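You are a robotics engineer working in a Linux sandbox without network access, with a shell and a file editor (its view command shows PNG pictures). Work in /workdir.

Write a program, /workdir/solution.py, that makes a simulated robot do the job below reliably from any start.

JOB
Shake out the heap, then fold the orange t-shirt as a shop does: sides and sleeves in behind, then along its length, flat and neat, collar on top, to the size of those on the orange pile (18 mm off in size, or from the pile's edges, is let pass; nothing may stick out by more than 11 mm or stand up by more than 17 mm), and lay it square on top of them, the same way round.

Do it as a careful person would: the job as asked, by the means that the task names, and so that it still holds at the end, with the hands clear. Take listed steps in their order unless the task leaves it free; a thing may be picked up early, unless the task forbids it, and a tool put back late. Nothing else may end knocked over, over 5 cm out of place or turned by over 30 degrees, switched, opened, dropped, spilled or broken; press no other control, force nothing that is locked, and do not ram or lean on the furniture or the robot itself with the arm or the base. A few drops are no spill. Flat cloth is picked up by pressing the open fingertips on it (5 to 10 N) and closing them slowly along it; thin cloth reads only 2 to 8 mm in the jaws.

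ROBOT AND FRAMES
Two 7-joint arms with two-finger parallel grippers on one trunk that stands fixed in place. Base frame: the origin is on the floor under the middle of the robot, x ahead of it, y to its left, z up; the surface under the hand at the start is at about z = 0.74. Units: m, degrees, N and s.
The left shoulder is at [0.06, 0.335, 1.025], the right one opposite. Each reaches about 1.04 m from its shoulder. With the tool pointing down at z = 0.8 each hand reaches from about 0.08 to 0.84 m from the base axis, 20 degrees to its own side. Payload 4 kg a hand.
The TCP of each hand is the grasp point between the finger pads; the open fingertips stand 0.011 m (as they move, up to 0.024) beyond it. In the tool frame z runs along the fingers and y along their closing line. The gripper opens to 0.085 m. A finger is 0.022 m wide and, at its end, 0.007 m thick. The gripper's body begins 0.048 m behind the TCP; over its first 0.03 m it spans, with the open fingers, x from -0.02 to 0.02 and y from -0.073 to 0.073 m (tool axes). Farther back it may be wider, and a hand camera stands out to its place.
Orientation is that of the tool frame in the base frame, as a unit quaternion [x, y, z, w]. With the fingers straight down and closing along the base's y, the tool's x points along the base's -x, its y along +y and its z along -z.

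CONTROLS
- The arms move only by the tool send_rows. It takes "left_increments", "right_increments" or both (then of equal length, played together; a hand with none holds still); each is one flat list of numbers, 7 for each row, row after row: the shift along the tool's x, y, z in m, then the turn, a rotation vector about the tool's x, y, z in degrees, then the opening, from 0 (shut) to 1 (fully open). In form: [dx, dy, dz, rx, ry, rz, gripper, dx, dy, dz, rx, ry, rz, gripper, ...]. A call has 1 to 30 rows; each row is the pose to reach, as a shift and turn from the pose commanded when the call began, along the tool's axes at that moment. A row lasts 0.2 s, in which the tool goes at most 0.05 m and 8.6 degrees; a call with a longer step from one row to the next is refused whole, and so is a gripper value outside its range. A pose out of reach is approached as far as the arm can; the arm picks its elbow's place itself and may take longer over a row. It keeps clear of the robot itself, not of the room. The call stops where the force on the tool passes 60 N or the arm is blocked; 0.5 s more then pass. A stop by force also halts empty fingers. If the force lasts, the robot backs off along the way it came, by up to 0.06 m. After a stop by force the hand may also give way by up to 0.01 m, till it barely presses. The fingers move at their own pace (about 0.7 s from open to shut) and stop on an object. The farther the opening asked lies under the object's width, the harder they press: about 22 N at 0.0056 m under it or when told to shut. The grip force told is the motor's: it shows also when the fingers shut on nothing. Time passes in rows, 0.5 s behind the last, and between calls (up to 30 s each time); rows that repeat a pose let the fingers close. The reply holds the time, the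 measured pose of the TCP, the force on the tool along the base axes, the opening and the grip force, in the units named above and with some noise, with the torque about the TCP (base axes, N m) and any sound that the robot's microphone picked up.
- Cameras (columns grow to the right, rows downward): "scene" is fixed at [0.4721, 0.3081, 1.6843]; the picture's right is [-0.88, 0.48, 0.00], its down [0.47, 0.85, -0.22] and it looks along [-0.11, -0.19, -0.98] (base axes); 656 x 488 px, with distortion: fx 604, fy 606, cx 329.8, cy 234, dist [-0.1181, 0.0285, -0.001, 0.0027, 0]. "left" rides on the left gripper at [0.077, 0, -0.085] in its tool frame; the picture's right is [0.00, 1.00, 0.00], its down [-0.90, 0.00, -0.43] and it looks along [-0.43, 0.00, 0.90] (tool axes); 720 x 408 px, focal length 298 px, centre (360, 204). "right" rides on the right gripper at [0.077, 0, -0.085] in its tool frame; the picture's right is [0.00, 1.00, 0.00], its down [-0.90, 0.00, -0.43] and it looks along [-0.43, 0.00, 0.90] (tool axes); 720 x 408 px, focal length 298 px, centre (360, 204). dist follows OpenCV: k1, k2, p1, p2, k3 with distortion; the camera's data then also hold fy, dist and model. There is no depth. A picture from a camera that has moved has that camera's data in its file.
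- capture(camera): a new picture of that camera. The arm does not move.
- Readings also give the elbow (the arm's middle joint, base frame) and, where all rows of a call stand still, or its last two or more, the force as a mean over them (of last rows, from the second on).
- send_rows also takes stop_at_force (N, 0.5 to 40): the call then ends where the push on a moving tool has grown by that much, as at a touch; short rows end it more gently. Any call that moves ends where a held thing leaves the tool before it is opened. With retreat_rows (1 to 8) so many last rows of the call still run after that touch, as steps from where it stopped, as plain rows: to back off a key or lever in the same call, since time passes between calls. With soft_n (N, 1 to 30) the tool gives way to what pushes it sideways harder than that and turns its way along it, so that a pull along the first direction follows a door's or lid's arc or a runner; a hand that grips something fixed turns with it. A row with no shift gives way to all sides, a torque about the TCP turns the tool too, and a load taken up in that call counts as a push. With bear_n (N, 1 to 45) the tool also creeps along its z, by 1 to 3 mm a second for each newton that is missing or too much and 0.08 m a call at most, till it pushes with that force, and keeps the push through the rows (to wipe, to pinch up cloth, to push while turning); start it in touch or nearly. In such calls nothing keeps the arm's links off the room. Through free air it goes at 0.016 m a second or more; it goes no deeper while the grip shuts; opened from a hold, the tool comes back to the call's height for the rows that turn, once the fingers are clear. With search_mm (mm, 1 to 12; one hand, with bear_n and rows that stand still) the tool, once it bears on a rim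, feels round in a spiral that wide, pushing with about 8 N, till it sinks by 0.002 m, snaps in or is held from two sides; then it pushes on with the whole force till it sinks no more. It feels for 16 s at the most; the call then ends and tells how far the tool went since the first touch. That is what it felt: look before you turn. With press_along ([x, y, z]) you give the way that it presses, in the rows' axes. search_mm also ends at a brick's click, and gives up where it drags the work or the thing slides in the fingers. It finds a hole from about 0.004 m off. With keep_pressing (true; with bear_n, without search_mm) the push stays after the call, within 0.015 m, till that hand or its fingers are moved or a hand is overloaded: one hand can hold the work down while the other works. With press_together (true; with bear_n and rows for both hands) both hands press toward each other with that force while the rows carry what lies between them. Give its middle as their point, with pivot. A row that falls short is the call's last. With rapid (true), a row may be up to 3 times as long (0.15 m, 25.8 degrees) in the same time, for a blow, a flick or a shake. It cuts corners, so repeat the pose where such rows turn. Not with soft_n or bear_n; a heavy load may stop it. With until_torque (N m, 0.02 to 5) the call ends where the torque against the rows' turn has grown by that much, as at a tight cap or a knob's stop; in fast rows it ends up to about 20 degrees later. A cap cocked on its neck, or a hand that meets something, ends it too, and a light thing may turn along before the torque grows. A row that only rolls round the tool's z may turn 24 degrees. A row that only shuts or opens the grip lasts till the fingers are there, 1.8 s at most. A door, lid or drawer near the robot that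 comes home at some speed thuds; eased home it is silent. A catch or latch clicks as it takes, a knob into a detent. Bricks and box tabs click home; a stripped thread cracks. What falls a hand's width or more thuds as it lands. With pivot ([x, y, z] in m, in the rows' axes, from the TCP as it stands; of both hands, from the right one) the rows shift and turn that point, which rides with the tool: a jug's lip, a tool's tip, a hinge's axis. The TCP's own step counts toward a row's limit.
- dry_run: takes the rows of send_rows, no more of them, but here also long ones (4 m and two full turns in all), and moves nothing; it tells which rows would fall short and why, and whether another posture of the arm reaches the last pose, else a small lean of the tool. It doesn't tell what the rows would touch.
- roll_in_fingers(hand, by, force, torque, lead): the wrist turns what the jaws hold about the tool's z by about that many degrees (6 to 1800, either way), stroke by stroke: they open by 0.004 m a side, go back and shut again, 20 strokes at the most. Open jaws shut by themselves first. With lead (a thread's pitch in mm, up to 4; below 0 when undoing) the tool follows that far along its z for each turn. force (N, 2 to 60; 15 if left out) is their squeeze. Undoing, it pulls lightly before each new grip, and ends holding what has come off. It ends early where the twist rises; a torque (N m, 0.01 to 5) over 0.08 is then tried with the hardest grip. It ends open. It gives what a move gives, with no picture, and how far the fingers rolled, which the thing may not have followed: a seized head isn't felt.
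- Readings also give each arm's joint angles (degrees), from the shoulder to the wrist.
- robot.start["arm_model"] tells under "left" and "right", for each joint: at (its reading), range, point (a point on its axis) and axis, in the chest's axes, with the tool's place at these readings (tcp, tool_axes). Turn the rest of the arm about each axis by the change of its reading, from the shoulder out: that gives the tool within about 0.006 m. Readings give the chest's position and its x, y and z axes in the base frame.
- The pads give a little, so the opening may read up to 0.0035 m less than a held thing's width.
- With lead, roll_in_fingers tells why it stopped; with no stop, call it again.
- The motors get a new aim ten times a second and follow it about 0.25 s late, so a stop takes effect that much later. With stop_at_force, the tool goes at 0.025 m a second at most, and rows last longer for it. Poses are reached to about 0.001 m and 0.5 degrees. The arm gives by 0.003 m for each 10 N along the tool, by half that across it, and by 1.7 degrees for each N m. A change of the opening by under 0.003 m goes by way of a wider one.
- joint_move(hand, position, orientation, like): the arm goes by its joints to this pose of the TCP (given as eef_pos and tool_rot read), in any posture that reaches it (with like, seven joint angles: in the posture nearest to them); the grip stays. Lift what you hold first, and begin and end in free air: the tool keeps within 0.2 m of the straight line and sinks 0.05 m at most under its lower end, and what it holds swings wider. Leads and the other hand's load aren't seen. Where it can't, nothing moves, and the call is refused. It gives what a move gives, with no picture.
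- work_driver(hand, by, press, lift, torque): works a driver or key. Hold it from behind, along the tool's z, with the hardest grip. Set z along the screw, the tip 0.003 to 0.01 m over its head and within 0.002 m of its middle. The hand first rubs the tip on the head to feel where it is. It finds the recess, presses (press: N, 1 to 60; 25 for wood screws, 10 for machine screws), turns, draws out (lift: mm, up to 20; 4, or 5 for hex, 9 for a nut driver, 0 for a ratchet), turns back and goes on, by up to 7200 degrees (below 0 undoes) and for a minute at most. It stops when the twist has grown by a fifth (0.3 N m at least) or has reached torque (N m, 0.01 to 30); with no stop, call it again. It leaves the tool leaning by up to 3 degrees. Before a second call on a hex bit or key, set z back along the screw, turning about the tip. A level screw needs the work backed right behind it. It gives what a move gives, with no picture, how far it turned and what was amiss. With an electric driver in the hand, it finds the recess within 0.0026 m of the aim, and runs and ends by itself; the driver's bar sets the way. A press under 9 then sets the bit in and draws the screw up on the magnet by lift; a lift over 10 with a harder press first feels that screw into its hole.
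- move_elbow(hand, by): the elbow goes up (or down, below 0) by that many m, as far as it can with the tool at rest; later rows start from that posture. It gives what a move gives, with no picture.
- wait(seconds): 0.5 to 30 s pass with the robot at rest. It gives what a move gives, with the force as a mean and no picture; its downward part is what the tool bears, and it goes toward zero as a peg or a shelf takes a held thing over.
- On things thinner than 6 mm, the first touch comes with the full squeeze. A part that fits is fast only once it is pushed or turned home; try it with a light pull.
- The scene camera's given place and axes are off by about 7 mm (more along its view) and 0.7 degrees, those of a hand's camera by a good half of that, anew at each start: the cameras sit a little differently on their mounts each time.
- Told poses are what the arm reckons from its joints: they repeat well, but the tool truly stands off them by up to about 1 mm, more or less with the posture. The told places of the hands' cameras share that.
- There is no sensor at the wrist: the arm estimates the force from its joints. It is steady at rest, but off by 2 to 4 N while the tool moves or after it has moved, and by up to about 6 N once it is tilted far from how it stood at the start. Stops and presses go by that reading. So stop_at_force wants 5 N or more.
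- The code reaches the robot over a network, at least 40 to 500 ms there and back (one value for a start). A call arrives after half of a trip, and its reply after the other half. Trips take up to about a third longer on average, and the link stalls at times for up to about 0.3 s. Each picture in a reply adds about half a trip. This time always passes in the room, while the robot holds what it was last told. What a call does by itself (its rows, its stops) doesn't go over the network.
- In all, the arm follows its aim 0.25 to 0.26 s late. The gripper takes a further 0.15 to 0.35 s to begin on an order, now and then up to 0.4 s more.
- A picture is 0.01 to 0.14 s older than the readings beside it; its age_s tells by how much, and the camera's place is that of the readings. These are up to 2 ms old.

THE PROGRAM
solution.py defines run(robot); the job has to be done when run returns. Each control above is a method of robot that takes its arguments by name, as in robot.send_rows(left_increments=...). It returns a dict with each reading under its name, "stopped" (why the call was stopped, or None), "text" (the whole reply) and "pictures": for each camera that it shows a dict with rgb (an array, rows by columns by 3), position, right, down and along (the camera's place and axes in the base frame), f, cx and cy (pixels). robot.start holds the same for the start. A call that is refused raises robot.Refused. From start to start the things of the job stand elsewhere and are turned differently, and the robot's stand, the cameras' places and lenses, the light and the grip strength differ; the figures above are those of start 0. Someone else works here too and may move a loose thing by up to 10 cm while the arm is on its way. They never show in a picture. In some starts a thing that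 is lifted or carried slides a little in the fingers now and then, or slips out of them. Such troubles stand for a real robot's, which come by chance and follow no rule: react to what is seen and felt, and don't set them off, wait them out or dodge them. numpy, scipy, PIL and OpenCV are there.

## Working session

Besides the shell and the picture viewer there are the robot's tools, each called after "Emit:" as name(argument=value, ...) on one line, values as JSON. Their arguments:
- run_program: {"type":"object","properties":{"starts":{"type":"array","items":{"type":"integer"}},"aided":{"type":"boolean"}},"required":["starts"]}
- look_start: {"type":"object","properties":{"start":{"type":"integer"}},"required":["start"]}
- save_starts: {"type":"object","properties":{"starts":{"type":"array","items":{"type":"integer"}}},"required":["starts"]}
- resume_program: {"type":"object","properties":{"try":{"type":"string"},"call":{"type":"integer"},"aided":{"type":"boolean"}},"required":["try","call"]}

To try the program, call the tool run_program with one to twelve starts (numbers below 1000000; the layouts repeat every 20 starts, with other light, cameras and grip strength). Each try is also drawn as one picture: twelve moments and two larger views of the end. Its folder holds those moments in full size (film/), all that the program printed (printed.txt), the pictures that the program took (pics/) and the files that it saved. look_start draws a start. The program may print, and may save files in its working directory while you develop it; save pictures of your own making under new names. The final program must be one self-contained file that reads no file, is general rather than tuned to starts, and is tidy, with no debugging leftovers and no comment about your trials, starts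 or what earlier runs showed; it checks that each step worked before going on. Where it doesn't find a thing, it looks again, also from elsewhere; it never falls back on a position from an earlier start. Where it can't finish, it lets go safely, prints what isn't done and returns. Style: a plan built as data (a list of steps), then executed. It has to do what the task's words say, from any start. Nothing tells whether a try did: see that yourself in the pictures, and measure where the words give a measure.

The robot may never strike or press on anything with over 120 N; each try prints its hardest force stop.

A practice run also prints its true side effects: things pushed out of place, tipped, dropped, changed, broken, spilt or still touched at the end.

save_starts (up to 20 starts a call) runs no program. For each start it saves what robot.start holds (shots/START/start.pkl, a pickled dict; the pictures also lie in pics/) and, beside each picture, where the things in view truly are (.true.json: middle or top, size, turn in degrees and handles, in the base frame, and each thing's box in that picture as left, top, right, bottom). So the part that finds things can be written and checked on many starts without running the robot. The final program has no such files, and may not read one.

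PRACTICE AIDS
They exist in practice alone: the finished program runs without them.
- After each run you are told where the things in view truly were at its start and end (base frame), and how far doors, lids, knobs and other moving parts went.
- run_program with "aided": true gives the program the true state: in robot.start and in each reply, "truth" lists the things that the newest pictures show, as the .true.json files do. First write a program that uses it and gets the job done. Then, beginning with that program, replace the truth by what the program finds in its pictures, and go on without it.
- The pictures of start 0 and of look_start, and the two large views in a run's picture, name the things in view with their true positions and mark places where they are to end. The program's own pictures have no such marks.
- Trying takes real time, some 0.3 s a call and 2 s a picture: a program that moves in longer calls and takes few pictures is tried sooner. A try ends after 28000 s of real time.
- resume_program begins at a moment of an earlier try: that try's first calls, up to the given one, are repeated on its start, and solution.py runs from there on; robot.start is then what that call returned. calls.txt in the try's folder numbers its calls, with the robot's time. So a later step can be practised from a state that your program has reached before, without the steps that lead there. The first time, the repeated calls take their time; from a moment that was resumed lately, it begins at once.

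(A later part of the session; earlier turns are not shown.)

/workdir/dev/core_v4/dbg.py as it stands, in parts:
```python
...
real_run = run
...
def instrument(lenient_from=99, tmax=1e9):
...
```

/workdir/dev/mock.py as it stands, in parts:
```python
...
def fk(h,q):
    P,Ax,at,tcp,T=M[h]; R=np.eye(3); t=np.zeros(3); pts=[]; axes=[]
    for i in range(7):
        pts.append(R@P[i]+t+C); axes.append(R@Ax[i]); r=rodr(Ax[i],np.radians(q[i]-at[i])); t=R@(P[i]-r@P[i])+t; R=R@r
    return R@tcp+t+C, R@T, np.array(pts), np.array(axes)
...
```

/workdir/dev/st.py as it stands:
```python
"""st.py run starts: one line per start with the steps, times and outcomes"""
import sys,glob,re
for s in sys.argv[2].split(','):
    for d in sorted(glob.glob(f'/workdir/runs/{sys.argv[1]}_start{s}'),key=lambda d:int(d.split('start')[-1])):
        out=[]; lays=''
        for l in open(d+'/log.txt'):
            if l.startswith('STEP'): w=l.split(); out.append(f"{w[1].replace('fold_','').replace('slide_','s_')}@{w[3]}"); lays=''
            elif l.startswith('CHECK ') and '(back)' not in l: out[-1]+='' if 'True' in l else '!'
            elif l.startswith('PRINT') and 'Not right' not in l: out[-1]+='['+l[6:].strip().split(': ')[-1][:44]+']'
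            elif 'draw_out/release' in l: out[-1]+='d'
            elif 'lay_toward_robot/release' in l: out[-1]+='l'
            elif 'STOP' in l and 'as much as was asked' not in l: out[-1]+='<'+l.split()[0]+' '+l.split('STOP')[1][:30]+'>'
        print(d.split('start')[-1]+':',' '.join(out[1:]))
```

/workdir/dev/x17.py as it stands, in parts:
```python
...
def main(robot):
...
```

View /workdir/tmp/b.jpg

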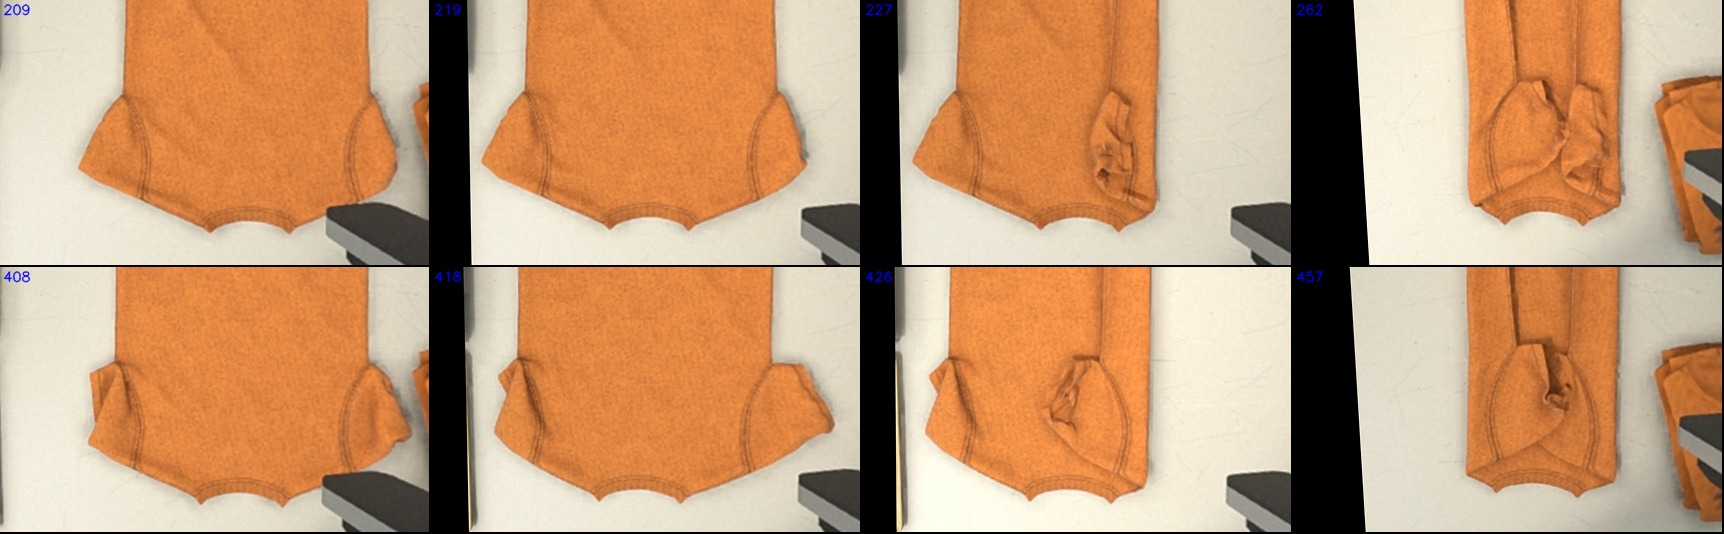

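View /workdir/tmp/a.jpg

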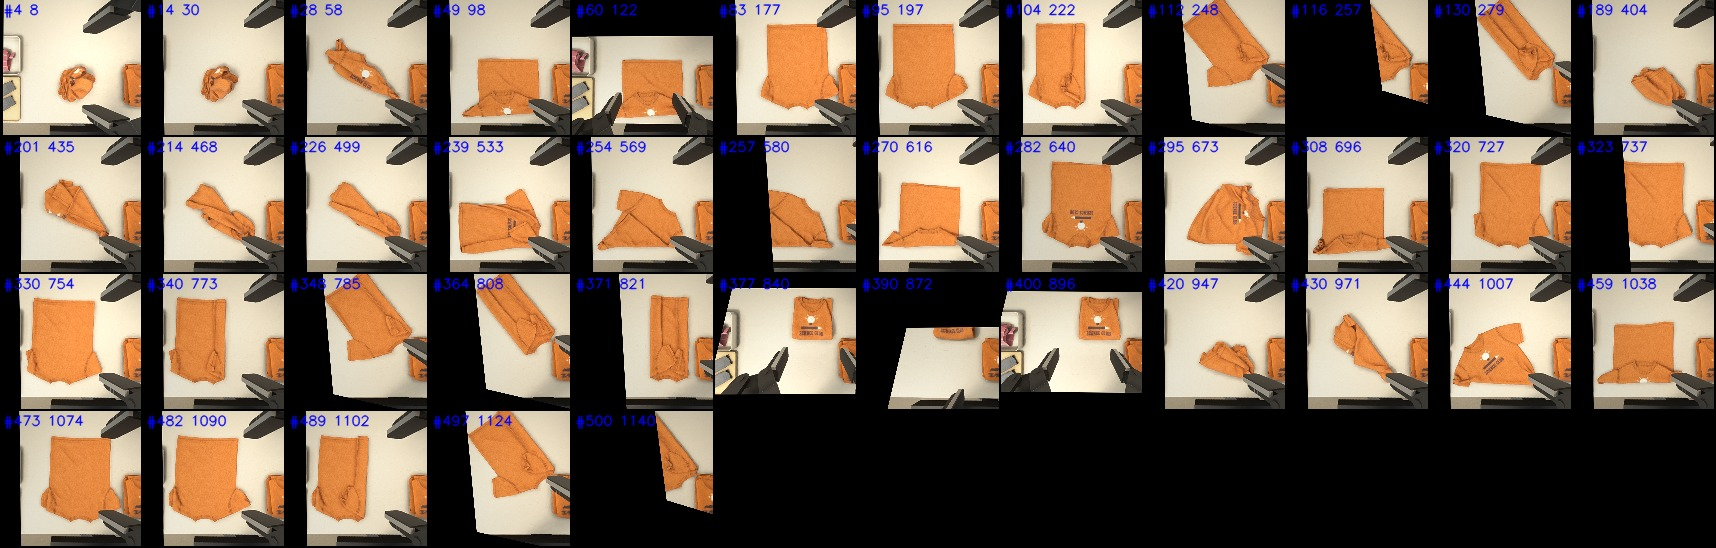

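```bash
cd /workdir/dev; cat > replay.py <<'E'
"""replay.py run start: feeds an unaided try's pictures to its own solution.py (+dbg hooks) on the mock; writes log.txt and cap_*.pkl into the run's folder"""
import sys,os,glob,json; sys.path.insert(0,'/workdir/dev')
from mock import *; from mont import load as load_png
d=f'/workdir/runs/{sys.argv[1]}_start{sys.argv[2]}'; os.chdir(d)
for f in glob.glob('cap_*')+glob.glob('log.txt'): os.remove(f)
g={}; exec(compile(open('solution.py').read()+open('/workdir/dev/core/dbg.py').read()+'\ndef main(robot):\n    instrument(); real_run(robot)\n','sol','exec'),g)
Fed=type('Fed',(Mock,),{}); m=Fed(int(sys.argv[2])%20); m.quiet=True
n=sum('capture' in l for l in open('calls.txt'))
pics=iter(sorted(glob.glob('pics/*_left.png'),key=lambda f:int(f.split('/')[-1].split('_')[0]))[1:n+1])
class End(BaseException): pass
def capture(camera):
    f=next(pics,None)
    if f is None: raise End()
    p=load_png(f); real=np.array(p['position']); a,R,_,_=fk('left',m.q['left'])
    if np.linalg.norm(a+R@[.077,0,-.085]-real)>.03: g['say']('OUT OF STEP',f); raise End()
    return {'pictures':{camera:p},'truth':None}
m.capture=capture
try: g['run'](m)
except End: pass
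E
nproc; for s in 100 103 104 105 108 109 112 115 118 114 113 101; do OMP_NUM_THREADS=1 python3 replay.py 055 $s & done; wait; grep -l "OUT OF" ../runs/055*/log.txt; python3 st.py 055 '*' | cut -c1-420; python3 v.py 055 '*' '^M (packet|heights)|CHECK is_(neat|on_pile)' | grep -v back | awk '/^==/{printf "\n%s ",$2;next} /packet/{p=$3" "$4" out "$6" off "$11" "$12" "$13" over "$15; next} /heights/{printf "{%s | %s %s} ",p,$4,$7;next} {printf "%s=%s; ",$2,$3}'
```

```text
2
../runs/055_start101/log.txt
100: shake_out@8dll lay_flat@58 turn_face_down@70l s_left@103 right@115 s_aslant@128 left@139 s_straight@146 length@154 s_behind@165 lay_on_pile@173[The shirt lies folded on the pile.]
101: shake_out@11dlllll! shake_out@90dll lay_flat@137 turn_face_down@149 s_left@149 right@156 s_aslant@164 left@176 s_straight@187 length@195! shake_out@230dddll lay_flat@285 turn_face_down@297l s_left@331 right@338 s_aslant@346 left@358 s_straight@365 length@373 s_behind@385 lay_on_pile@393![the cloth is not in sight.][the cloth is not in sight.] shake_out@448ddll lay_flat@496
103: shake_out@13dl lay_flat@45 turn_face_down@57 s_left@57 right@63 s_aslant@71 left@84 s_straight@90 length@98 s_behind@109 lay_on_pile@117[The shirt lies folded on the pile.]
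104: shake_out@12dl lay_flat@43 turn_face_down@56 s_left@56 right@63 s_aslant@71 left@83 s_straight@94 length@102 s_behind@113 lay_on_pile@124[The shirt lies folded on the pile.]
105: shake_out@10dl lay_flat@44 turn_face_down@56 s_left@56 right@62 s_aslant@69 left@81 s_straight@88 length@96! shake_out@131ddddlll lay_flat@209 turn_face_down@222l s_left@255 right@265 s_aslant@272 left@284 s_straight@291 length@299! shake_out@334ddll lay_flat@378 turn_face_down@390 s_left@390 right@397 s_aslant@405 left@415 s_straight@426 length@434 s_behind@450 lay_on_pile@460[The shirt lies folded on the pile.
108: shake_out@11dl lay_flat@42 turn_face_down@55 s_left@55 right@62 s_aslant@71 left@79 s_straight@86 length@94 s_behind@109 lay_on_pile@121[The shirt lies folded on the pile.]
109: shake_out@11dll lay_flat@58 turn_face_down@70l s_left@104 right@111 s_aslant@119 left@131 s_straight@142 length@150 s_behind@161 lay_on_pile@170[The shirt lies folded on the pile.]
112: shake_out@9dlll lay_flat@66 turn_face_down@78 s_left@78 right@85 s_aslant@93 left@106 s_straight@117 length@125 s_behind@136 lay_on_pile@144[The shirt lies folded on the pile.]
113: shake_out@7dl lay_flat@41 turn_face_down@53 s_left@53 right@65 s_aslant@77 left@88 s_straight@95 length@103 s_behind@114 lay_on_pile@122[The shirt lies folded on the pile.]
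114: shake_out@13dll lay_flat@59 turn_face_down@71l s_left@103 right@116 s_aslant@128 left@137 s_straight@145 length@152 s_behind@162 lay_on_pile@172[The shirt lies folded on the pile.]
115: shake_out@11dll lay_flat@56 turn_face_down@68l s_left@102 right@114 s_aslant@126 left@137 s_straight@144 length@152 s_behind@164 lay_on_pile@172[The shirt lies folded on the pile.]
118: shake_out@12dl lay_flat@43 turn_face_down@56 s_left@56 right@63 s_aslant@71 left@83 s_straight@90 length@98 s_behind@110 lay_on_pile@118[The shirt lies folded on the pile.]

055_start100 {[236 215] out 13 off [279 236] -13.5 over 307 | 22 38]} is_neat=True; {[244 220] out 9 off [0 -3] -1.2 over 14 | 24 36]} is_on_pile=True; 
055_start101 {[232 218] out 9 off [322 230] -10.0 over 336 | 24 47]} {[232 218] out 9 off [322 230] -10.0 over 336 | 24 46]} is_neat=False; {[232 216] out 9 off [320 221] -10.9 over 336 | 23 45]} {[232 216] out 9 off [320 221] -10.9 over 336 | 24 46]} {[227 219] out 7 off [316 224] -11.4 over 334 | 26 43]} is_neat=True; {[237 220] out 5 off [-1 1] 0.5 over 8 | 24 40]} {[237 220] out 5 off [-1 1] 0.5 over 8 | 23 39]} is_on_pile=False; {[237 221] out 5 off [-1 1] 0.3 over 8 | 25 41]} {[237 221] out 5 off [-1 1] 0.3 over 8 | 25 41]} 
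055_start103 {[232 210] out 4 off [230 310] 10.0 over 321 | 27 40]} is_neat=True; {[237 213] out 4 off [-3 -5] -0.3 over 7 | 23 35]} is_on_pile=True; 
055_start104 {[232 225] out 9 off [229 318] 8.8 over 328 | 25 40]} is_neat=True; {[237 224] out 8 off [-4 0] -1.3 over 8 | 23 33]} is_on_pile=True; 
055_start105 {[235 210] out 6 off [232 252] -1.5 over 252 | 27 50]} {[235 210] out 6 off [232 252] -1.5 over 252 | 27 51]} is_neat=False; {[235 212] out 6 off [234 245] -2.4 over 244 | 28 52]} {[235 212] out 6 off [234 245] -2.4 over 244 | 26 51]} {[235 222] out 7 off [237 254] -1.6 over 261 | 24 51]} {[235 222] out 7 off [237 254] -1.6 over 261 | 24 49]} is_neat=False; {[235 222] out 7 off [233 257] -0.7 over 262 | 26 52]} {[235 222] out 7 off [233 257] -0.7 over 262 | 24 49]} {[236 221] out 5 off [230 261] -0.3 over 264 | 27 49]} {[236 221] out 5 off [230 261] -0.3 over 264 | 27 48]} is_neat=True; {[240 223] out 6 off [-3 -2] 0.6 over 6 | 24 35]} is_on_pile=True; 
055_start108 {[232 218] out 11 off [207 305] 1.6 over 311 | 20 42]} {[232 218] out 11 off [207 305] 1.6 over 311 | 23 42]} is_neat=True; {[236 212] out 8 off [1 -3] -1.1 over 9 | 24 36]} is_on_pile=True; 
055_start109 {[238 217] out 3 off [281 245] -5.6 over 292 | 28 42]} is_neat=True; {[244 217] out 4 off [-5 1] 1.4 over 8 | 26 35]} is_on_pile=True; 
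055_start112 {[236 211] out 10 off [370 159] -29.9 over 403 | 26 42]} is_neat=True; {[242 216] out 9 off [-4 0] 0.6 over 10 | 21 36]} is_on_pile=True; 
055_start113 {[236 228] out 8 off [279 232] -16.1 over 306 | 27 45]} is_neat=True; {[245 227] out 6 off [-2 2] 0.9 over 9 | 25 35]} is_on_pile=True; 
055_start114 {[240 214] out 3 off [198 254] -5.2 over 262 | 28 41]} is_neat=True; {[248 215] out 2 off [0 -2] -0.4 over 7 | 27 36]} is_on_pile=True; 
055_start115 {[234 213] out 5 off [309 227] -9.1 over 326 | 27 48]} is_neat=True; {[243 214] out 2 off [-3 -3] -2.3 over 10 | 23 37]} is_on_pile=True; 
055_start118 {[237 218] out 5 off [296 236] -8.9 over 313 | 27 39]} is_neat=True; {[244 221] out 5 off [-3 -4] -1.1 over 11 | 26 39]} is_on_pile=True; 
```

```bash
cd /workdir/dev; ls; wc -l core/*.py; cat core/c_2job.py
```

```text
b.sh
both.sh
core
core_v1
core_v2
core_v3
core_v4
d1.py
d2.py
d3.py
d4.py
d5.py
d6.py
e1.py
e10.py
e11.py
e12.py
e13.py
e2.py
e3.py
e4.py
e5.py
e6.py
e7.py
e8.py
e9.py
ed.py
fin.py
final.sh
hm.py
kin.py
lib0.py
lib1.py
lib2.py
m1.py
m10.py
m11.py
m12.py
m13.py
m2.py
m3.py
m4.py
m5.py
m6.py
m7.py
m8.py
m9.py
mix.py
mk.sh
mock.py
mont.py
nw.py
pk.py
pv.py
raw.py
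replay.py
seq.py
show.py
smoke.py
sol_055.py
sp.py
sq.py
st.py
t6.py
t7.py
t8.py
t9.py
tr.py
v.py
vis.py
x1.py
x10.py
x11.py
x12.py
x13.py
x14.py
x15.py
x16.py
x17.py
x2.py
x3.py
x4.py
x5.py
x6.py
x7.py
x8.py
x9.py
  237 core/a_arms.py
  232 core/b_eye.py
  174 core/c_1cloth.py
  566 core/c_2job.py
   83 core/dbg.py
 1292 total


# ---------------------------------------------------------------- the job

AHEAD = vec(1, 0)
SEARCH_FROM = vec(0.44, -0.05)
PILE_TOP = 0.04
PACKET_RIM = 0.012
ROUNDING = 0.006  # what the pile's rounded edges take off the size that is seen
MOST_OFF, MOST_OUT, MOST_UP = vec(0.018, 0.011, 0.017) - 0.0015  # the job's limits, less what the camera may err
GAP_TO_PILE = 0.045
SLANT = 40.0
TIME_LIMIT = 2400
REACHING = pointing(AHEAD, 52)  # keeps the wrist back from under a shelf when a hand is both high and far out
PARK = {"left": dict(tip=above((0.45, 0.52), 0.3), yaw=-180.0, grip=NIP_OPENING),
        "right": dict(tip=above((0.47, -0.26), 0.25), yaw=-130.0, grip=NIP_OPENING)}


class Job:
    """The steps and their checks. A frame of the shirt starts at the hem and runs toward the collar."""

    def __init__(self, robot):
        self.robot = robot
        self.hands = Hands(robot)
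        self.mount = np.zeros(6)
        self.mount_known = False
        self.near_edge = self.left_border = None
        self.pile = self.pile_size = None
        self.lane = self.lane_width = self.track = None
        self.sighting = None
        self.pile_is_covered = False

    @property
    def shirt(self):
        if self.sighting is None:
            raise Trouble("the shirt is not in sight")
        return self.sighting

    # ---- looking

    def photo(self, xy, height, yaw):
        """A picture from over `xy`, or from as near as the trunk and the parked right hand allow."""
        xy = np.maximum(xy, (0.28, -0.08 if yaw == -180 else -0.03))
        self.hands.ease()
        self.hands.move({"left": self.hands.camera_at("left", xy, height, yaw), "right": PARK["right"]})
        return Photo(self.robot.capture(camera="left")["pictures"]["left"])

    def find(self, choose, plane, viewpoints):
        """Looks from one viewpoint after the other until `choose` finds a patch that has been seen all round."""
        view, patch = TopView(plane), None
        for viewpoint in viewpoints:
            with suppress(Trouble):
                view.add(self.photo(*viewpoint), self.mount)
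            patch = choose(view)
            if patch and len(patch.out_of_sight) < 12:
                break
        if patch is None:
            raise Trouble("the cloth is not in sight")
        return patch

    def find_folded(self, plane):
        """The folded shirt that lies uppermost at the pile's place."""
        guess = self.pile.origin if self.pile else SEARCH_FROM

        def folded(view):
            for patch in view.patches(GRID[..., 1] < 0.25):
                frame, size = patch.box(AHEAD)
                near = np.linalg.norm(frame.origin - guess) < (0.15 if self.pile else 0.25)
                if near and patch.shows_print() and patch.area > 0.82 * size.prod() and 0.17 < min(size) and max(size) < 0.3:
                    return patch

        offsets = (0, 0.06), (0.12, 0.06), (-0.08, -0.04), (0.05, 0.15)
        return self.find(folded, plane, [(guess + offset, 0.44, -180) for offset in offsets])

    def find_pile(self):
        """The pile, and the free lane of table between it and whatever stands on the left."""
        patch = self.find_folded(PILE_TOP - 0.004)
        self.pile, self.pile_size = patch.box(patch.points.mean(axis=0) - patch.lettering.mean(axis=0))
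        beside = GRID[self.gap_to_pile(GRID) < 0.015]
        right = max(beside[beside[:, 0] < max(self.near_edge + 0.25, self.pile.origin[0]), 1])
        self.lane = Frame(vec(self.near_edge, min((self.left_border + right) / 2, right + 0.28)), AHEAD)
        self.track = Frame(vec(self.near_edge, right + 0.235), AHEAD)
        self.lane_width = 2 * (self.left_border - self.lane.origin[1])

    def gap_to_pile(self, points):
        return (abs(self.pile.local(points)) - self.pile_size / 2).max(axis=-1)

    def find_shirt(self, near, plane, viewpoints):
        """The cloth nearest to `near`. The side of the pile that faces away from the lane is hidden by the pile itself."""
        along, across = np.moveaxis(self.pile.local(GRID), -1, 0)
        off_pile = (self.gap_to_pile(GRID) > 0.018) & ((across > 0) | (along > self.pile_size[0] / 2 + 0.018))

        def nearest(view):
            return max(view.patches(off_pile), default=None,
                       key=lambda patch: np.sum(np.linalg.norm(patch.points - near, axis=1) < 0.25))

        self.sighting = self.find(nearest, plane, viewpoints)
        return self.sighting

    def look(self, near=None):
        """The shirt as it lies now."""
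        near = self.lane.world(0.3, 0) if near is None else near
        offsets = (0, 0.06), (0, -0.1), (0.12, 0.16), (0.0, -0.22), (0.13, -0.3)
        return self.find_shirt(near, SHEET_HEIGHT, [(np.minimum(near + offset, 0.6), 0.56, -90) for offset in offsets])

    def look_closely(self, near):
        """The folded shirt as it lies now."""
        offsets = (0, 0), (-0.08, 0.06), (0.03, -0.08)
        return self.find_shirt(near, PACKET_RIM, [(near + offset, 0.42, -180) for offset in offsets])

    def heights(self, patch, base, offsets):
        photos = [self.photo(patch.points.mean(axis=0) + offset, base + 0.4, -180) for offset in offsets]
        return relief(photos, self.mount, patch, base)

    def survey(self):
        """Finds the table's near edge, whatever stands on the left, the pile and the heap."""
        view = TopView(0)
        view.add(self.photo((0.51, 0.5), 0.56, -90), self.mount)
        self.near_edge = view.border(0, 0.40, 0.2, (0.28, 0.58))
        self.left_border = view.border(1, 0.47, 0.68, (self.near_edge + 0.03, self.near_edge + 0.25))
        self.find_pile()
        self.look()

    def take_stock(self):
        """Lets go, and finds out how things lie after a step that went wrong."""
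        self.sighting = None
        self.let_go()
        if self.pile:
            if not self.pile_is_covered:
                with suppress(Trouble):
                    self.find_pile()
            if self.look().area < 0.07:
                self.look_closely(self.shirt.points.mean(axis=0))

    def calibrate(self):
        """Finds out, once, how the camera sits on the hand."""
        if not self.mount_known:
            viewpoints = (0.42, 0.05, 0.56, -90), (0.33, 0.0, 0.4, -180), (0.3, -0.05, 0.56, -270)
            photos = [self.photo(self.lane.world(along, across), height, yaw) for along, across, height, yaw in viewpoints]
            self.mount, self.mount_known = fit_mount(photos, self.shirt), True
            self.look()

    # ---- shaking out

    def tip_bite(self, tip, **how):
        return Bite(tip, self.shirt.outward(tip), depth=0.034, play=90, **how)

    def free_tip(self, way):
        """The shirt's outermost point toward `way` that a hand can take without touching the pile."""
        free = self.shirt.outline[self.gap_to_pile(self.shirt.outline) > 0.04]
        if not len(free):
            raise Trouble("no end of the shirt is free")
        return free[np.argmax(free @ way)]

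    def first_bite(self, end):
        """One of the shirt's ends; close by the pile, its left one; on the pile, its middle."""
        if self.sighting:
            outline = self.shirt.outline
            for tip in self.shirt.ends()[end], *outline[np.argsort(-outline[:, 1])]:
                if tip[1] > -0.08 and self.gap_to_pile(tip) > 0.055 and np.linalg.norm(tip - SHOULDER["left"][:2]) < 0.82:
                    return self.tip_bite(tip)
        if not self.pile_is_covered:
            raise Trouble("no end of the shirt is free")
        return Bite(self.pile.origin, self.pile.along, NIP_HALF, 30, yaw=-90, height=PILE_TOP + PACKET_RIM)

    def draw_out(self):
        """Shakes the shirt out from the left hand and lays it down in a line, toward the right."""
        hands = self.hands

        def at(along, across, height, lean):
            tip = above(self.lane.world(along, across), height)
            return {"left": dict(tip=tip, yaw=-180.0, lean=least_lean("left", tip, lean))}

        hands.move({**PARK, "left": dict(tip=hands.tip("left") + 0.22 * UP)}, at(0.38, 0.1, 0.58, REACHING))
        self.pile_is_covered = False
        hands.shake(0.07)
        hands.move(at(0.44, 0.19, 0.49, REACHING), at(0.15, -0.2, 0.03, UPRIGHT))
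        hands.release(["left"])

    def lay_toward_robot(self):
        """Shakes the shirt out between both hands and lays it down with the held edge nearest."""
        hands, lane = self.hands, self.lane
        pair = Pair(hands, hands.span() - 0.005)
        hands.move({hand: dict(tip=hands.tip(hand) + 0.12 * UP) for hand in HANDS}, pair.at(lane, 0.36, 0.5))
        hands.ease()
        pair.span = min(hands.pull_taut(min(pair.span + 0.12, 0.58)), self.lane_width - 0.04)
        hands.move(pair.at(lane, 0.36, 0.5))
        hands.shake()
        legs = pair.at(lane, 0.53, 0.45, REACHING), {"rows": 2}, pair.at(lane, 0.53, 0.42, REACHING), pair.at(lane, 0.17, 0.06)
        pair.span = min(pair.span, self.lane_width - 0.11)
        hands.move(*legs, pair.at(lane, 0.08, 0.012))
        hands.release(HANDS)

    def better_bites(self):
        """What hung lowest takes the place of the nearer end; if that is the hem, the sleeve beside it that of the other."""
        ends, new = {side: self.free_tip(vec(-0.5, side)) for side in (1, -1)}, self.shirt.tip(AHEAD)
        side = min(ends, key=lambda side: np.linalg.norm(new - ends[side]))
        if self.shirt.is_corner(new):
            side, new = -side, self.shirt.tip(vec(1, -side))
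        if np.linalg.norm(new - ends[side]) < 0.08:
            raise Trouble("no sleeve shows")
        ends[side] = new
        return {"left": self.tip_bite(ends[1]), "right": self.tip_bite(ends[-1])}

    def spread(self, bites):
        """Hangs the shirt from two bites, then from better ones, until it hangs by its sleeves and lands with a straight hem."""
        for _ in range(5):
            self.hands.nip(bites)
            self.lay_toward_robot()
            if self.look().hem(AHEAD):
                return self.calibrate()
            bites = self.better_bites()

    def shake_out(self):
        """Ends with the shirt spread out and its hem farthest."""
        for end in 0, 1, 1, 0, 1:
            self.hands.nip({"left": self.first_bite(end)})
            self.draw_out()
            right, left = self.look().ends()
            if np.linalg.norm(left - right) > 0.445:
                return self.spread({"left": self.tip_bite(left), "right": self.tip_bite(right)})

    def corner_bite(self, frame, side, **how):
        """A bite across a side edge, at the end where the frame has its origin."""
        across = np.median(self.shirt.edge(frame, vec(0, side), 0.008, 0.03)[:, 1])
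        inside = across - side * 0.02
        along = np.median(self.shirt.edge(frame, vec(-1, 0), inside - 0.015, inside + 0.015)[:, 0])
        return Bite(frame.world(along + 0.014, across), side * frame.across, **how)

    def lay_flat(self):
        """Hangs the shirt by its hem in front of the table and draws it up over the edge, which spreads the sleeves."""
        hands, track, hem, back = self.hands, self.track, self.shirt.hem(AHEAD), pointing(-AHEAD, 15)
        if not hem:
            raise Trouble("the hem does not lie straight")
        bites = {hand: self.corner_bite(hem, side, play=10, yaw=bearing(-hem.along) - 180) for hand, side in zip(HANDS, (-1, 1))}
        hands.nip(bites, force=10, tilt=8)
        pair, end = Pair(hands, hands.span() + 0.005), max(0.53, 0.76 - self.near_edge)
        hands.move({hand: dict(tip=hands.tip(hand) + 0.1 * UP + 0.08 * flat(hem.along)) for hand in HANDS},
                   pair.at(track, 0.24, 0.33), pair.at(track, 0.16, 0.53))
        hands.ease()
        hands.move(pair.at(track, -0.04, 0.53), {"rows": 5})
        hands.move(pair.at(track, -0.08, 0.46), pair.at(track, -0.08, 0.22, back), pair.at(track, 0.05, 0.18, back),
                   pair.at(track, 0.16, 0.1), pair.at(track, 0.27, 0.07),
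                   pair.at(track, end - 0.1, 0.04, level=True), pair.at(track, end, 0.006, level=True))
        hands.release(HANDS)
        self.look()

    def turn_face_down(self):
        """Swaps the sleeves between the hands: a quarter turn in the air, down toward the pile, and a quarter turn again."""
        if not self.shirt.shows_print():
            return
        hands = self.hands
        hands.nip({hand: self.tip_bite(self.free_tip(vec(-0.6, side))) for hand, side in zip(HANDS, (1, -1))})
        pair = Pair(hands, min(hands.span(), 0.38))
        x = max(0.48, self.near_edge + 0.24)
        left, right = self.left_border - 0.2, GRID[self.gap_to_pile(GRID) < 0, 1].max() + 0.09
        stations = (left, 30, 0.48), (left - 0.03, 60, 0.33), (right + 0.1, 90, 0.1), (right, 95, 0.012)
        hands.move({hand: dict(tip=hands.tip(hand) + 0.12 * UP) for hand in HANDS},
                   *(pair.at(Frame(vec(x, y), heading(turn)), 0, height) for y, turn, height in stations))
        hands.release(HANDS)
        self.look()
        self.spread({"left": self.tip_bite(self.free_tip(vec(1, -0.6)), yaw=-270),
                     "right": self.tip_bite(self.free_tip(vec(-1, -0.6)), yaw=-250, lean=(0, 30))})
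        self.lay_flat()

    # ---- folding

    @property
    def half_width(self):
        return self.pile_size[1] / 2 + 0.001

    def spine(self, *sides):
        """The shirt's frame: midway between both side edges, or half a folded shirt inside the one given."""
        shirt, inside = self.shirt, self.half_width if len(sides) == 1 else 0.0
        frame = Frame(shirt.points.mean(axis=0), -heading(SLANT / 2))
        frame.origin = frame.world(frame.local(shirt.outline)[:, 0].min(), 0)
        for _ in range(4):
            lines = [fit_line(shirt.edge(frame, vec(0, side), 0.05, 0.25)) - vec(0, side * inside) for side in sides]
            slope, offset = np.mean(lines, axis=0)
            frame = Frame(frame.world(0, offset), unit(frame.along + slope * frame.across))
            frame.origin = frame.world(np.median(shirt.edge(frame, vec(-1, 0), -0.08, 0.08)[:, 0]), 0)
        return frame

    def length(self, frame):
        return frame.local(self.shirt.outline)[:, 0].max()

    def sleeve_bite(self, frame, side):
        outward = unit(side * frame.across + 0.3 * frame.along)
        return Bite(self.shirt.tip(outward), outward, 0.03)

    def end_bites(self, frame, places, depth, stances):
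        """Bites at two places across the end where the frame has its origin. A stance is a yaw and a lean to the left."""
        bites = {}
        for hand, at, (yaw, lean) in zip(HANDS, sorted(places, reverse=True), stances):
            along = np.median(self.shirt.edge(frame, vec(-1, 0), at - 0.01, at + 0.01)[:, 0])
            bites[hand] = Bite(frame.world(along, at), -frame.along, depth, 25, (0, lean), yaw)
        return bites

    def fold(self, crease, bites, misses, leans=None, rise=0.5):
        """Folds over the line across `crease`, along which the flap points. Each hand misses its mirror image by so much."""
        hands = self.hands
        hands.nip(bites, force=9, tilt=5)
        ends = {}
        for hand in bites:
            out, across = crease.local(hands.tip(hand)[:2])
            ends[hand] = above(crease.world(*vec(-out, across) + misses[hand]), 0.018)
        hands.turn_over(ends, leans or {hand: hands.pose[hand].lean for hand in bites}, rise)
        hands.slip_off(-crease.along)

    def slide(self, frame, goals, spots, height=SHEET_HEIGHT):
        """Slides the shirt so that its frame comes to each of `goals` in turn.

        Each hand presses at a spot of that frame, leaning toward a bearing that it has in the last goal.
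        """
        def poses(place):
            turn = (bearing(place.along) - bearing(goals[-1].along) + 180) % 360 - 180
            return {hand: touching(hand, above(place.world(*spot), height), way + turn - 180, 5, 20 * heading(way + turn))
                    for hand, (spot, way) in spots.items()}

        self.hands.slide([poses(place) for place in (frame, *goals)])

    def slide_left(self):
        """Slides the shirt to the left, so that the right sleeve trails out flat."""
        frame = self.spine(1, -1)
        goal = Frame(vec(frame.origin[0], min(frame.origin[1] + 0.1, self.left_border - 0.2)), frame.along)
        self.slide(frame, [goal], {"left": ((0.06, -0.12), 0), "right": ((0.37, -0.11), 70)})
        self.look()

    def fold_right(self):
        frame = self.spine(1, -1)
        out = frame.across
        bites = {"left": self.corner_bite(frame, 1, depth=0.02), "right": self.sleeve_bite(frame, 1)}
        leans = {"left": pointing(AHEAD + 1.2 * out, 35), "right": pointing(-out, 15)}
        self.fold(Frame(frame.world(0, self.half_width), out), bites, {"left": (0.0, 0), "right": (0.018, 0)}, leans)
        self.look()

    def place_beside_pile(self, slant=0.0):
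        """The frame of the shirt when it lies with its right crease just clear of the pile; aslant, it lies farther out."""
        part = min(1.0, slant / 30)
        frame = Frame(vec(max(0.78 + 0.09 * part, self.near_edge + 0.53), 0.6), -heading(slant))
        crease = np.array([frame.world(along, self.half_width) for along in np.linspace(0, 2 * self.pile_size[0], 40)])
        shifts = np.arange(0, 0.45 - 0.25 * part, CELL)
        shift = next((shift for shift in shifts if self.gap_to_pile(crease - (0, shift)).min() < 0.04 - 0.012 * part), shifts[-1])
        return Frame(frame.origin - (0, shift), frame.along)

    def place_aslant(self):
        """As much aslant as there is room for on the left."""
        places = [self.place_beside_pile(slant) for slant in np.linspace(SLANT, SLANT - 9, 4)]
        return next((place for place in places if place.world(0, -0.21)[1] < self.left_border), places[-1])

    def slide_aslant(self):
        """Slides the collar end toward the right hand, so that it can take the left sleeve, which trails out flat."""
        frame, goal = self.spine(1), self.place_aslant()
        self.slide(frame, [frame.halfway(goal), goal], {"left": ((0.06, 0.06), 15), "right": ((0.39, 0.07), 80)})
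        self.look(goal.world(0.3, -0.05))

    def fold_left(self):
        frame = self.spine(1)
        out = -frame.across
        bites = {"left": self.corner_bite(frame, -1, depth=0.02), "right": self.sleeve_bite(frame, -1)}
        leans = {"left": pointing(1.2 * out - frame.along, 35), "right": pointing(0.6 * out - frame.along, 30)}
        self.fold(Frame(frame.world(0, -self.half_width), out), bites, {"left": (0.0, 0.005), "right": (0.018, 0)}, leans)
        self.look(frame.world(0.3, 0))

    def slide_straight(self):
        """Slides the strip alongside the pile, where both hands reach both of its ends."""
        frame = self.spine(1, -1)
        goals = [self.place_beside_pile(slant) for slant in np.linspace(bearing(-frame.along), 0, 4)[1:]]
        self.slide(frame, goals, {"left": ((0.05, 0.05), -20), "right": ((0.42, 0.03), 40)}, PACKET_RIM)
        self.look(goals[-1].world(0.25, 0))

    def fold_length(self):
        """Folds the collar over to the hem, in a low roll that keeps the sleeves in their place."""
        frame = self.spine(1, -1)
        length = self.length(frame)
        top = Frame(frame.world(length, 0), -frame.along)
        neck = np.mean([top.local(self.shirt.tip(frame.along + side * frame.across / 4))[1] for side in (1, -1)])
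        bites = self.end_bites(top, np.clip(neck, -0.012, 0.012) + vec(0.064, -0.064), 0.028, ((-90, -12), (-270, 12)))
        misses = {"left": (-0.004, -0.002), "right": (-0.004, 0.002)}
        self.fold(Frame(frame.world(length / 2, 0), frame.along), bites, misses, rise=0.33)
        self.look_closely(frame.world(length / 4, 0))

    # ---- onto the pile

    def place_behind_pile(self):
        return Frame(self.pile.world(self.pile_size[0] + GAP_TO_PILE, 0), self.pile.along)

    def slide_behind(self):
        """Slides the folded shirt round the pile's corner until it lies in line with the pile."""
        self.find_pile()
        frame, goal = self.shirt.rectangle(AHEAD)[0], self.place_behind_pile()
        along, across = goal.local(frame.origin)
        clear = Frame(goal.world(max(0.0, along / 2), across if along < 0 else across / 2), goal.along)
        self.slide(frame, [clear, goal], {"left": ((-0.02, 0.078), -35), "right": ((-0.02, -0.062), 30)}, 0.016)
        self.look_closely(goal.origin)

    def lay_on_pile(self):
        """Takes the shirt by its fold and draws it up onto the pile, flat all the way."""
        hands = self.hands
        self.find_pile()
        packet, size = self.shirt.rectangle(self.pile.along)
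        fold = Frame(packet.world(-size[0] / 2, 0), packet.along)
        hands.nip(self.end_bites(fold, (0.075, -0.075), 0.03, ((-90, -27), (-90, 15))), force=9, tilt=8)
        starts = dict(hands.pose)
        turn = bearing(self.pile.along) - bearing(packet.along)

        def held(along, height):
            leg = {}
            for hand, start in starts.items():
                tip = above(self.pile.world(*packet.local(start.tip[:2]) + (along, 0)), height)
                leg[hand] = dict(tip=tip, yaw=start.yaw + turn, lean=least_lean(hand, tip, start.lean))
            return leg

        first = self.pile.local(packet.origin)[0]
        self.pile_is_covered = True
        hands.move(held(first - 0.03, PILE_TOP + 0.05), held(first - 0.12, PILE_TOP + 0.08), held(0.06, PILE_TOP + 0.06),
                   held(-0.014, PILE_TOP + 0.022), step=0.02)
        hands.slip_off(-self.pile.along)

    def let_go(self):
        """Lays down in the lane whatever hangs from a hand, and takes the open hands out of the way."""
        hands = self.hands
        held = [hand for hand in hands.holding() if hands.tip(hand)[2] > TABLE + 0.035][:1]
        free = [hand for hand in HANDS if hand not in held]
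        hands.move({"rows": 4, **{hand: dict(grip=NIP_OPENING) for hand in free}},
                   {hand: hands.shifted(hand, max(0.0, TABLE + 0.12 - hands.tip(hand)[2]) * UP) for hand in free})
        hands.ease()
        hands.move({hand: PARK[hand] for hand in free})
        for hand in held:
            along, across = self.lane.local(hands.tip(hand)[:2])
            path = [(max(along, -0.03), across, 0.2 if along > 0.3 else 0.52),
                    (0.3, -0.08, 0.52), (0.4, -0.08, 0.35), (0.2, -0.08, 0.03)]
            hands.move(*({hand: dict(tip=above(self.lane.world(*place), height))} for *place, height in path))
            hands.release([hand])

    # ---- checks

    def sees_shirt(self):
        return bool(self.sighting) or self.pile_is_covered

    def is_spread(self):
        return bool(self.shirt.hem(AHEAD))

    def is_long(self, frame):
        return abs(self.length(frame) / self.pile_size[0] - 2.1) < 0.13

    def sleeve_reach(self, frame, side):
        body = np.median(self.shirt.edge(frame, vec(0, side), 0.05, 0.25)[:, 1])
        return side * (frame.local(self.shirt.tip(side * frame.across))[1] - body)

    def crease_is_true(self, frame, side):
        crease = side * self.shirt.edge(frame, vec(0, side), 0.02, self.length(frame) - 0.06)[:, 1]
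        return self.half_width - 0.02 < crease.min() and crease.max() < self.half_width + 0.013

    def is_flat(self):
        return self.is_spread() and self.is_long(self.spine(1, -1))

    def is_face_down(self):
        return self.is_flat() and not self.shirt.shows_print()

    def has_right_sleeve_out(self):
        return self.is_face_down() and self.sleeve_reach(self.spine(1, -1), 1) > 0.035

    def is_half_folded(self):
        frame = self.spine(1)
        return self.is_long(frame) and self.crease_is_true(frame, 1) and self.sleeve_reach(frame, -1) > 0.02

    def lies_aslant(self):
        frame = self.spine(1)
        return self.is_half_folded() and frame.is_near(self.place_aslant(), 0.03, 7) and self.sleeve_reach(frame, -1) > 0.035

    def is_strip(self):
        frame = self.spine(1, -1)
        return self.is_long(frame) and self.crease_is_true(frame, 1) and self.crease_is_true(frame, -1)

    def lies_straight(self):
        return self.is_strip() and self.spine(1, -1).is_near(self.place_beside_pile(), 0.03, 7)

    def is_packet(self, patch, most_out):
        """Whether it lies chest up, has the size of the shirts on the pile, and nothing sticks out."""
        frame, size = patch.rectangle(AHEAD)
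        off = abs(size - self.pile_size - ROUNDING).max()
        return patch.shows_print() and off < MOST_OFF and patch.sticks_out(frame, size) < most_out

    def is_level(self, patch, base, most_up):
        """Whether it is as thick as a folded shirt, and nothing stands up from it. In doubt it looks again from elsewhere."""
        for offsets in ((-0.01, 0.09), (0.04, 0.01)), ((-0.04, 0.02), (0.02, 0.09)):
            with suppress(Trouble):
                usual, highest = np.percentile(self.heights(patch, base, offsets), (50, 99.7))
                if usual > 0.012 and highest - usual < most_up:
                    return True
        return False

    def is_neat(self):
        return self.is_packet(self.shirt, 0.015) and self.is_level(self.shirt, 0.0, 0.022)

    def is_behind_pile(self):
        return self.is_packet(self.shirt, 0.015) and self.shirt.rectangle(AHEAD)[0].is_near(self.place_behind_pile(), 0.025, 7)

    def is_on_pile(self):
        if not self.pile_is_covered:
            return False
        patch = self.find_folded(PILE_TOP + PACKET_RIM)
        square = patch.sticks_out(self.pile, self.pile_size + ROUNDING) < MOST_OFF
        return square and self.is_packet(patch, MOST_OUT) and self.is_level(patch, PILE_TOP, MOST_UP)


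# ---------------------------------------------------------------- the plan

@dataclass
class Step:
    name: str
    do: Callable
    check: Callable
    tries: int = 2


PLAN = [
    Step("find the pile and the heap", Job.survey, Job.sees_shirt, 3),
    Step("shake out the heap", Job.shake_out, Job.is_spread, 12),
    Step("lay the shirt flat", Job.lay_flat, Job.is_flat, 3),
    Step("turn it face down", Job.turn_face_down, Job.is_face_down),
    Step("smooth out the right sleeve", Job.slide_left, Job.has_right_sleeve_out),
    Step("fold in the right side and sleeve", Job.fold_right, Job.is_half_folded),
    Step("smooth out the left sleeve", Job.slide_aslant, Job.lies_aslant),
    Step("fold in the left side and sleeve", Job.fold_left, Job.is_strip),
    Step("slide the shirt alongside the pile", Job.slide_straight, Job.lies_straight),
    Step("fold the shirt along its length", Job.fold_length, Job.is_neat),
    Step("slide it in line with the pile", Job.slide_behind, Job.is_behind_pile, 3),
    Step("lay it on the pile", Job.lay_on_pile, Job.is_on_pile),
]


def succeeds(job, action):
    """Runs a step or a check."""
    try:
        result = action(job)
        return result is None or bool(result)
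    except (Trouble, job.robot.Refused, ValueError) as trouble:
        print(f"{action.__name__}: {trouble}.")
        return False


def next_step(job, failed, tried):
    """The step that follows the last one whose result stands, if it has tries left. A survey that worked is kept."""
    for at in range(failed + 1, 0, -1):
        if (at > failed or tried[at] < PLAN[at].tries) and succeeds(job, PLAN[at - 1].check):
            return at
    return 0 if failed == 0 and tried[0] < PLAN[0].tries else None


def run(robot):
    job, tried, at = Job(robot), [0] * len(PLAN), 0
    while at < len(PLAN):
        step = PLAN[at]
        tried[at:] = [tried[at] + 1] + [0] * (len(PLAN) - at - 1)
        if succeeds(job, step.do) and succeeds(job, step.check):
            at += 1
            continue
        print(f"Not right yet: {step.name}.")
        any(succeeds(job, Job.take_stock) for _ in range(2))
        failed, at = at, next_step(job, at, tried)
        if at is None or at <= failed and job.hands.reply["t"] > TIME_LIMIT:
            print("Not done:", "; ".join(step.name for step in PLAN[failed:]))
            return
    print("The shirt lies folded on the pile.")
```

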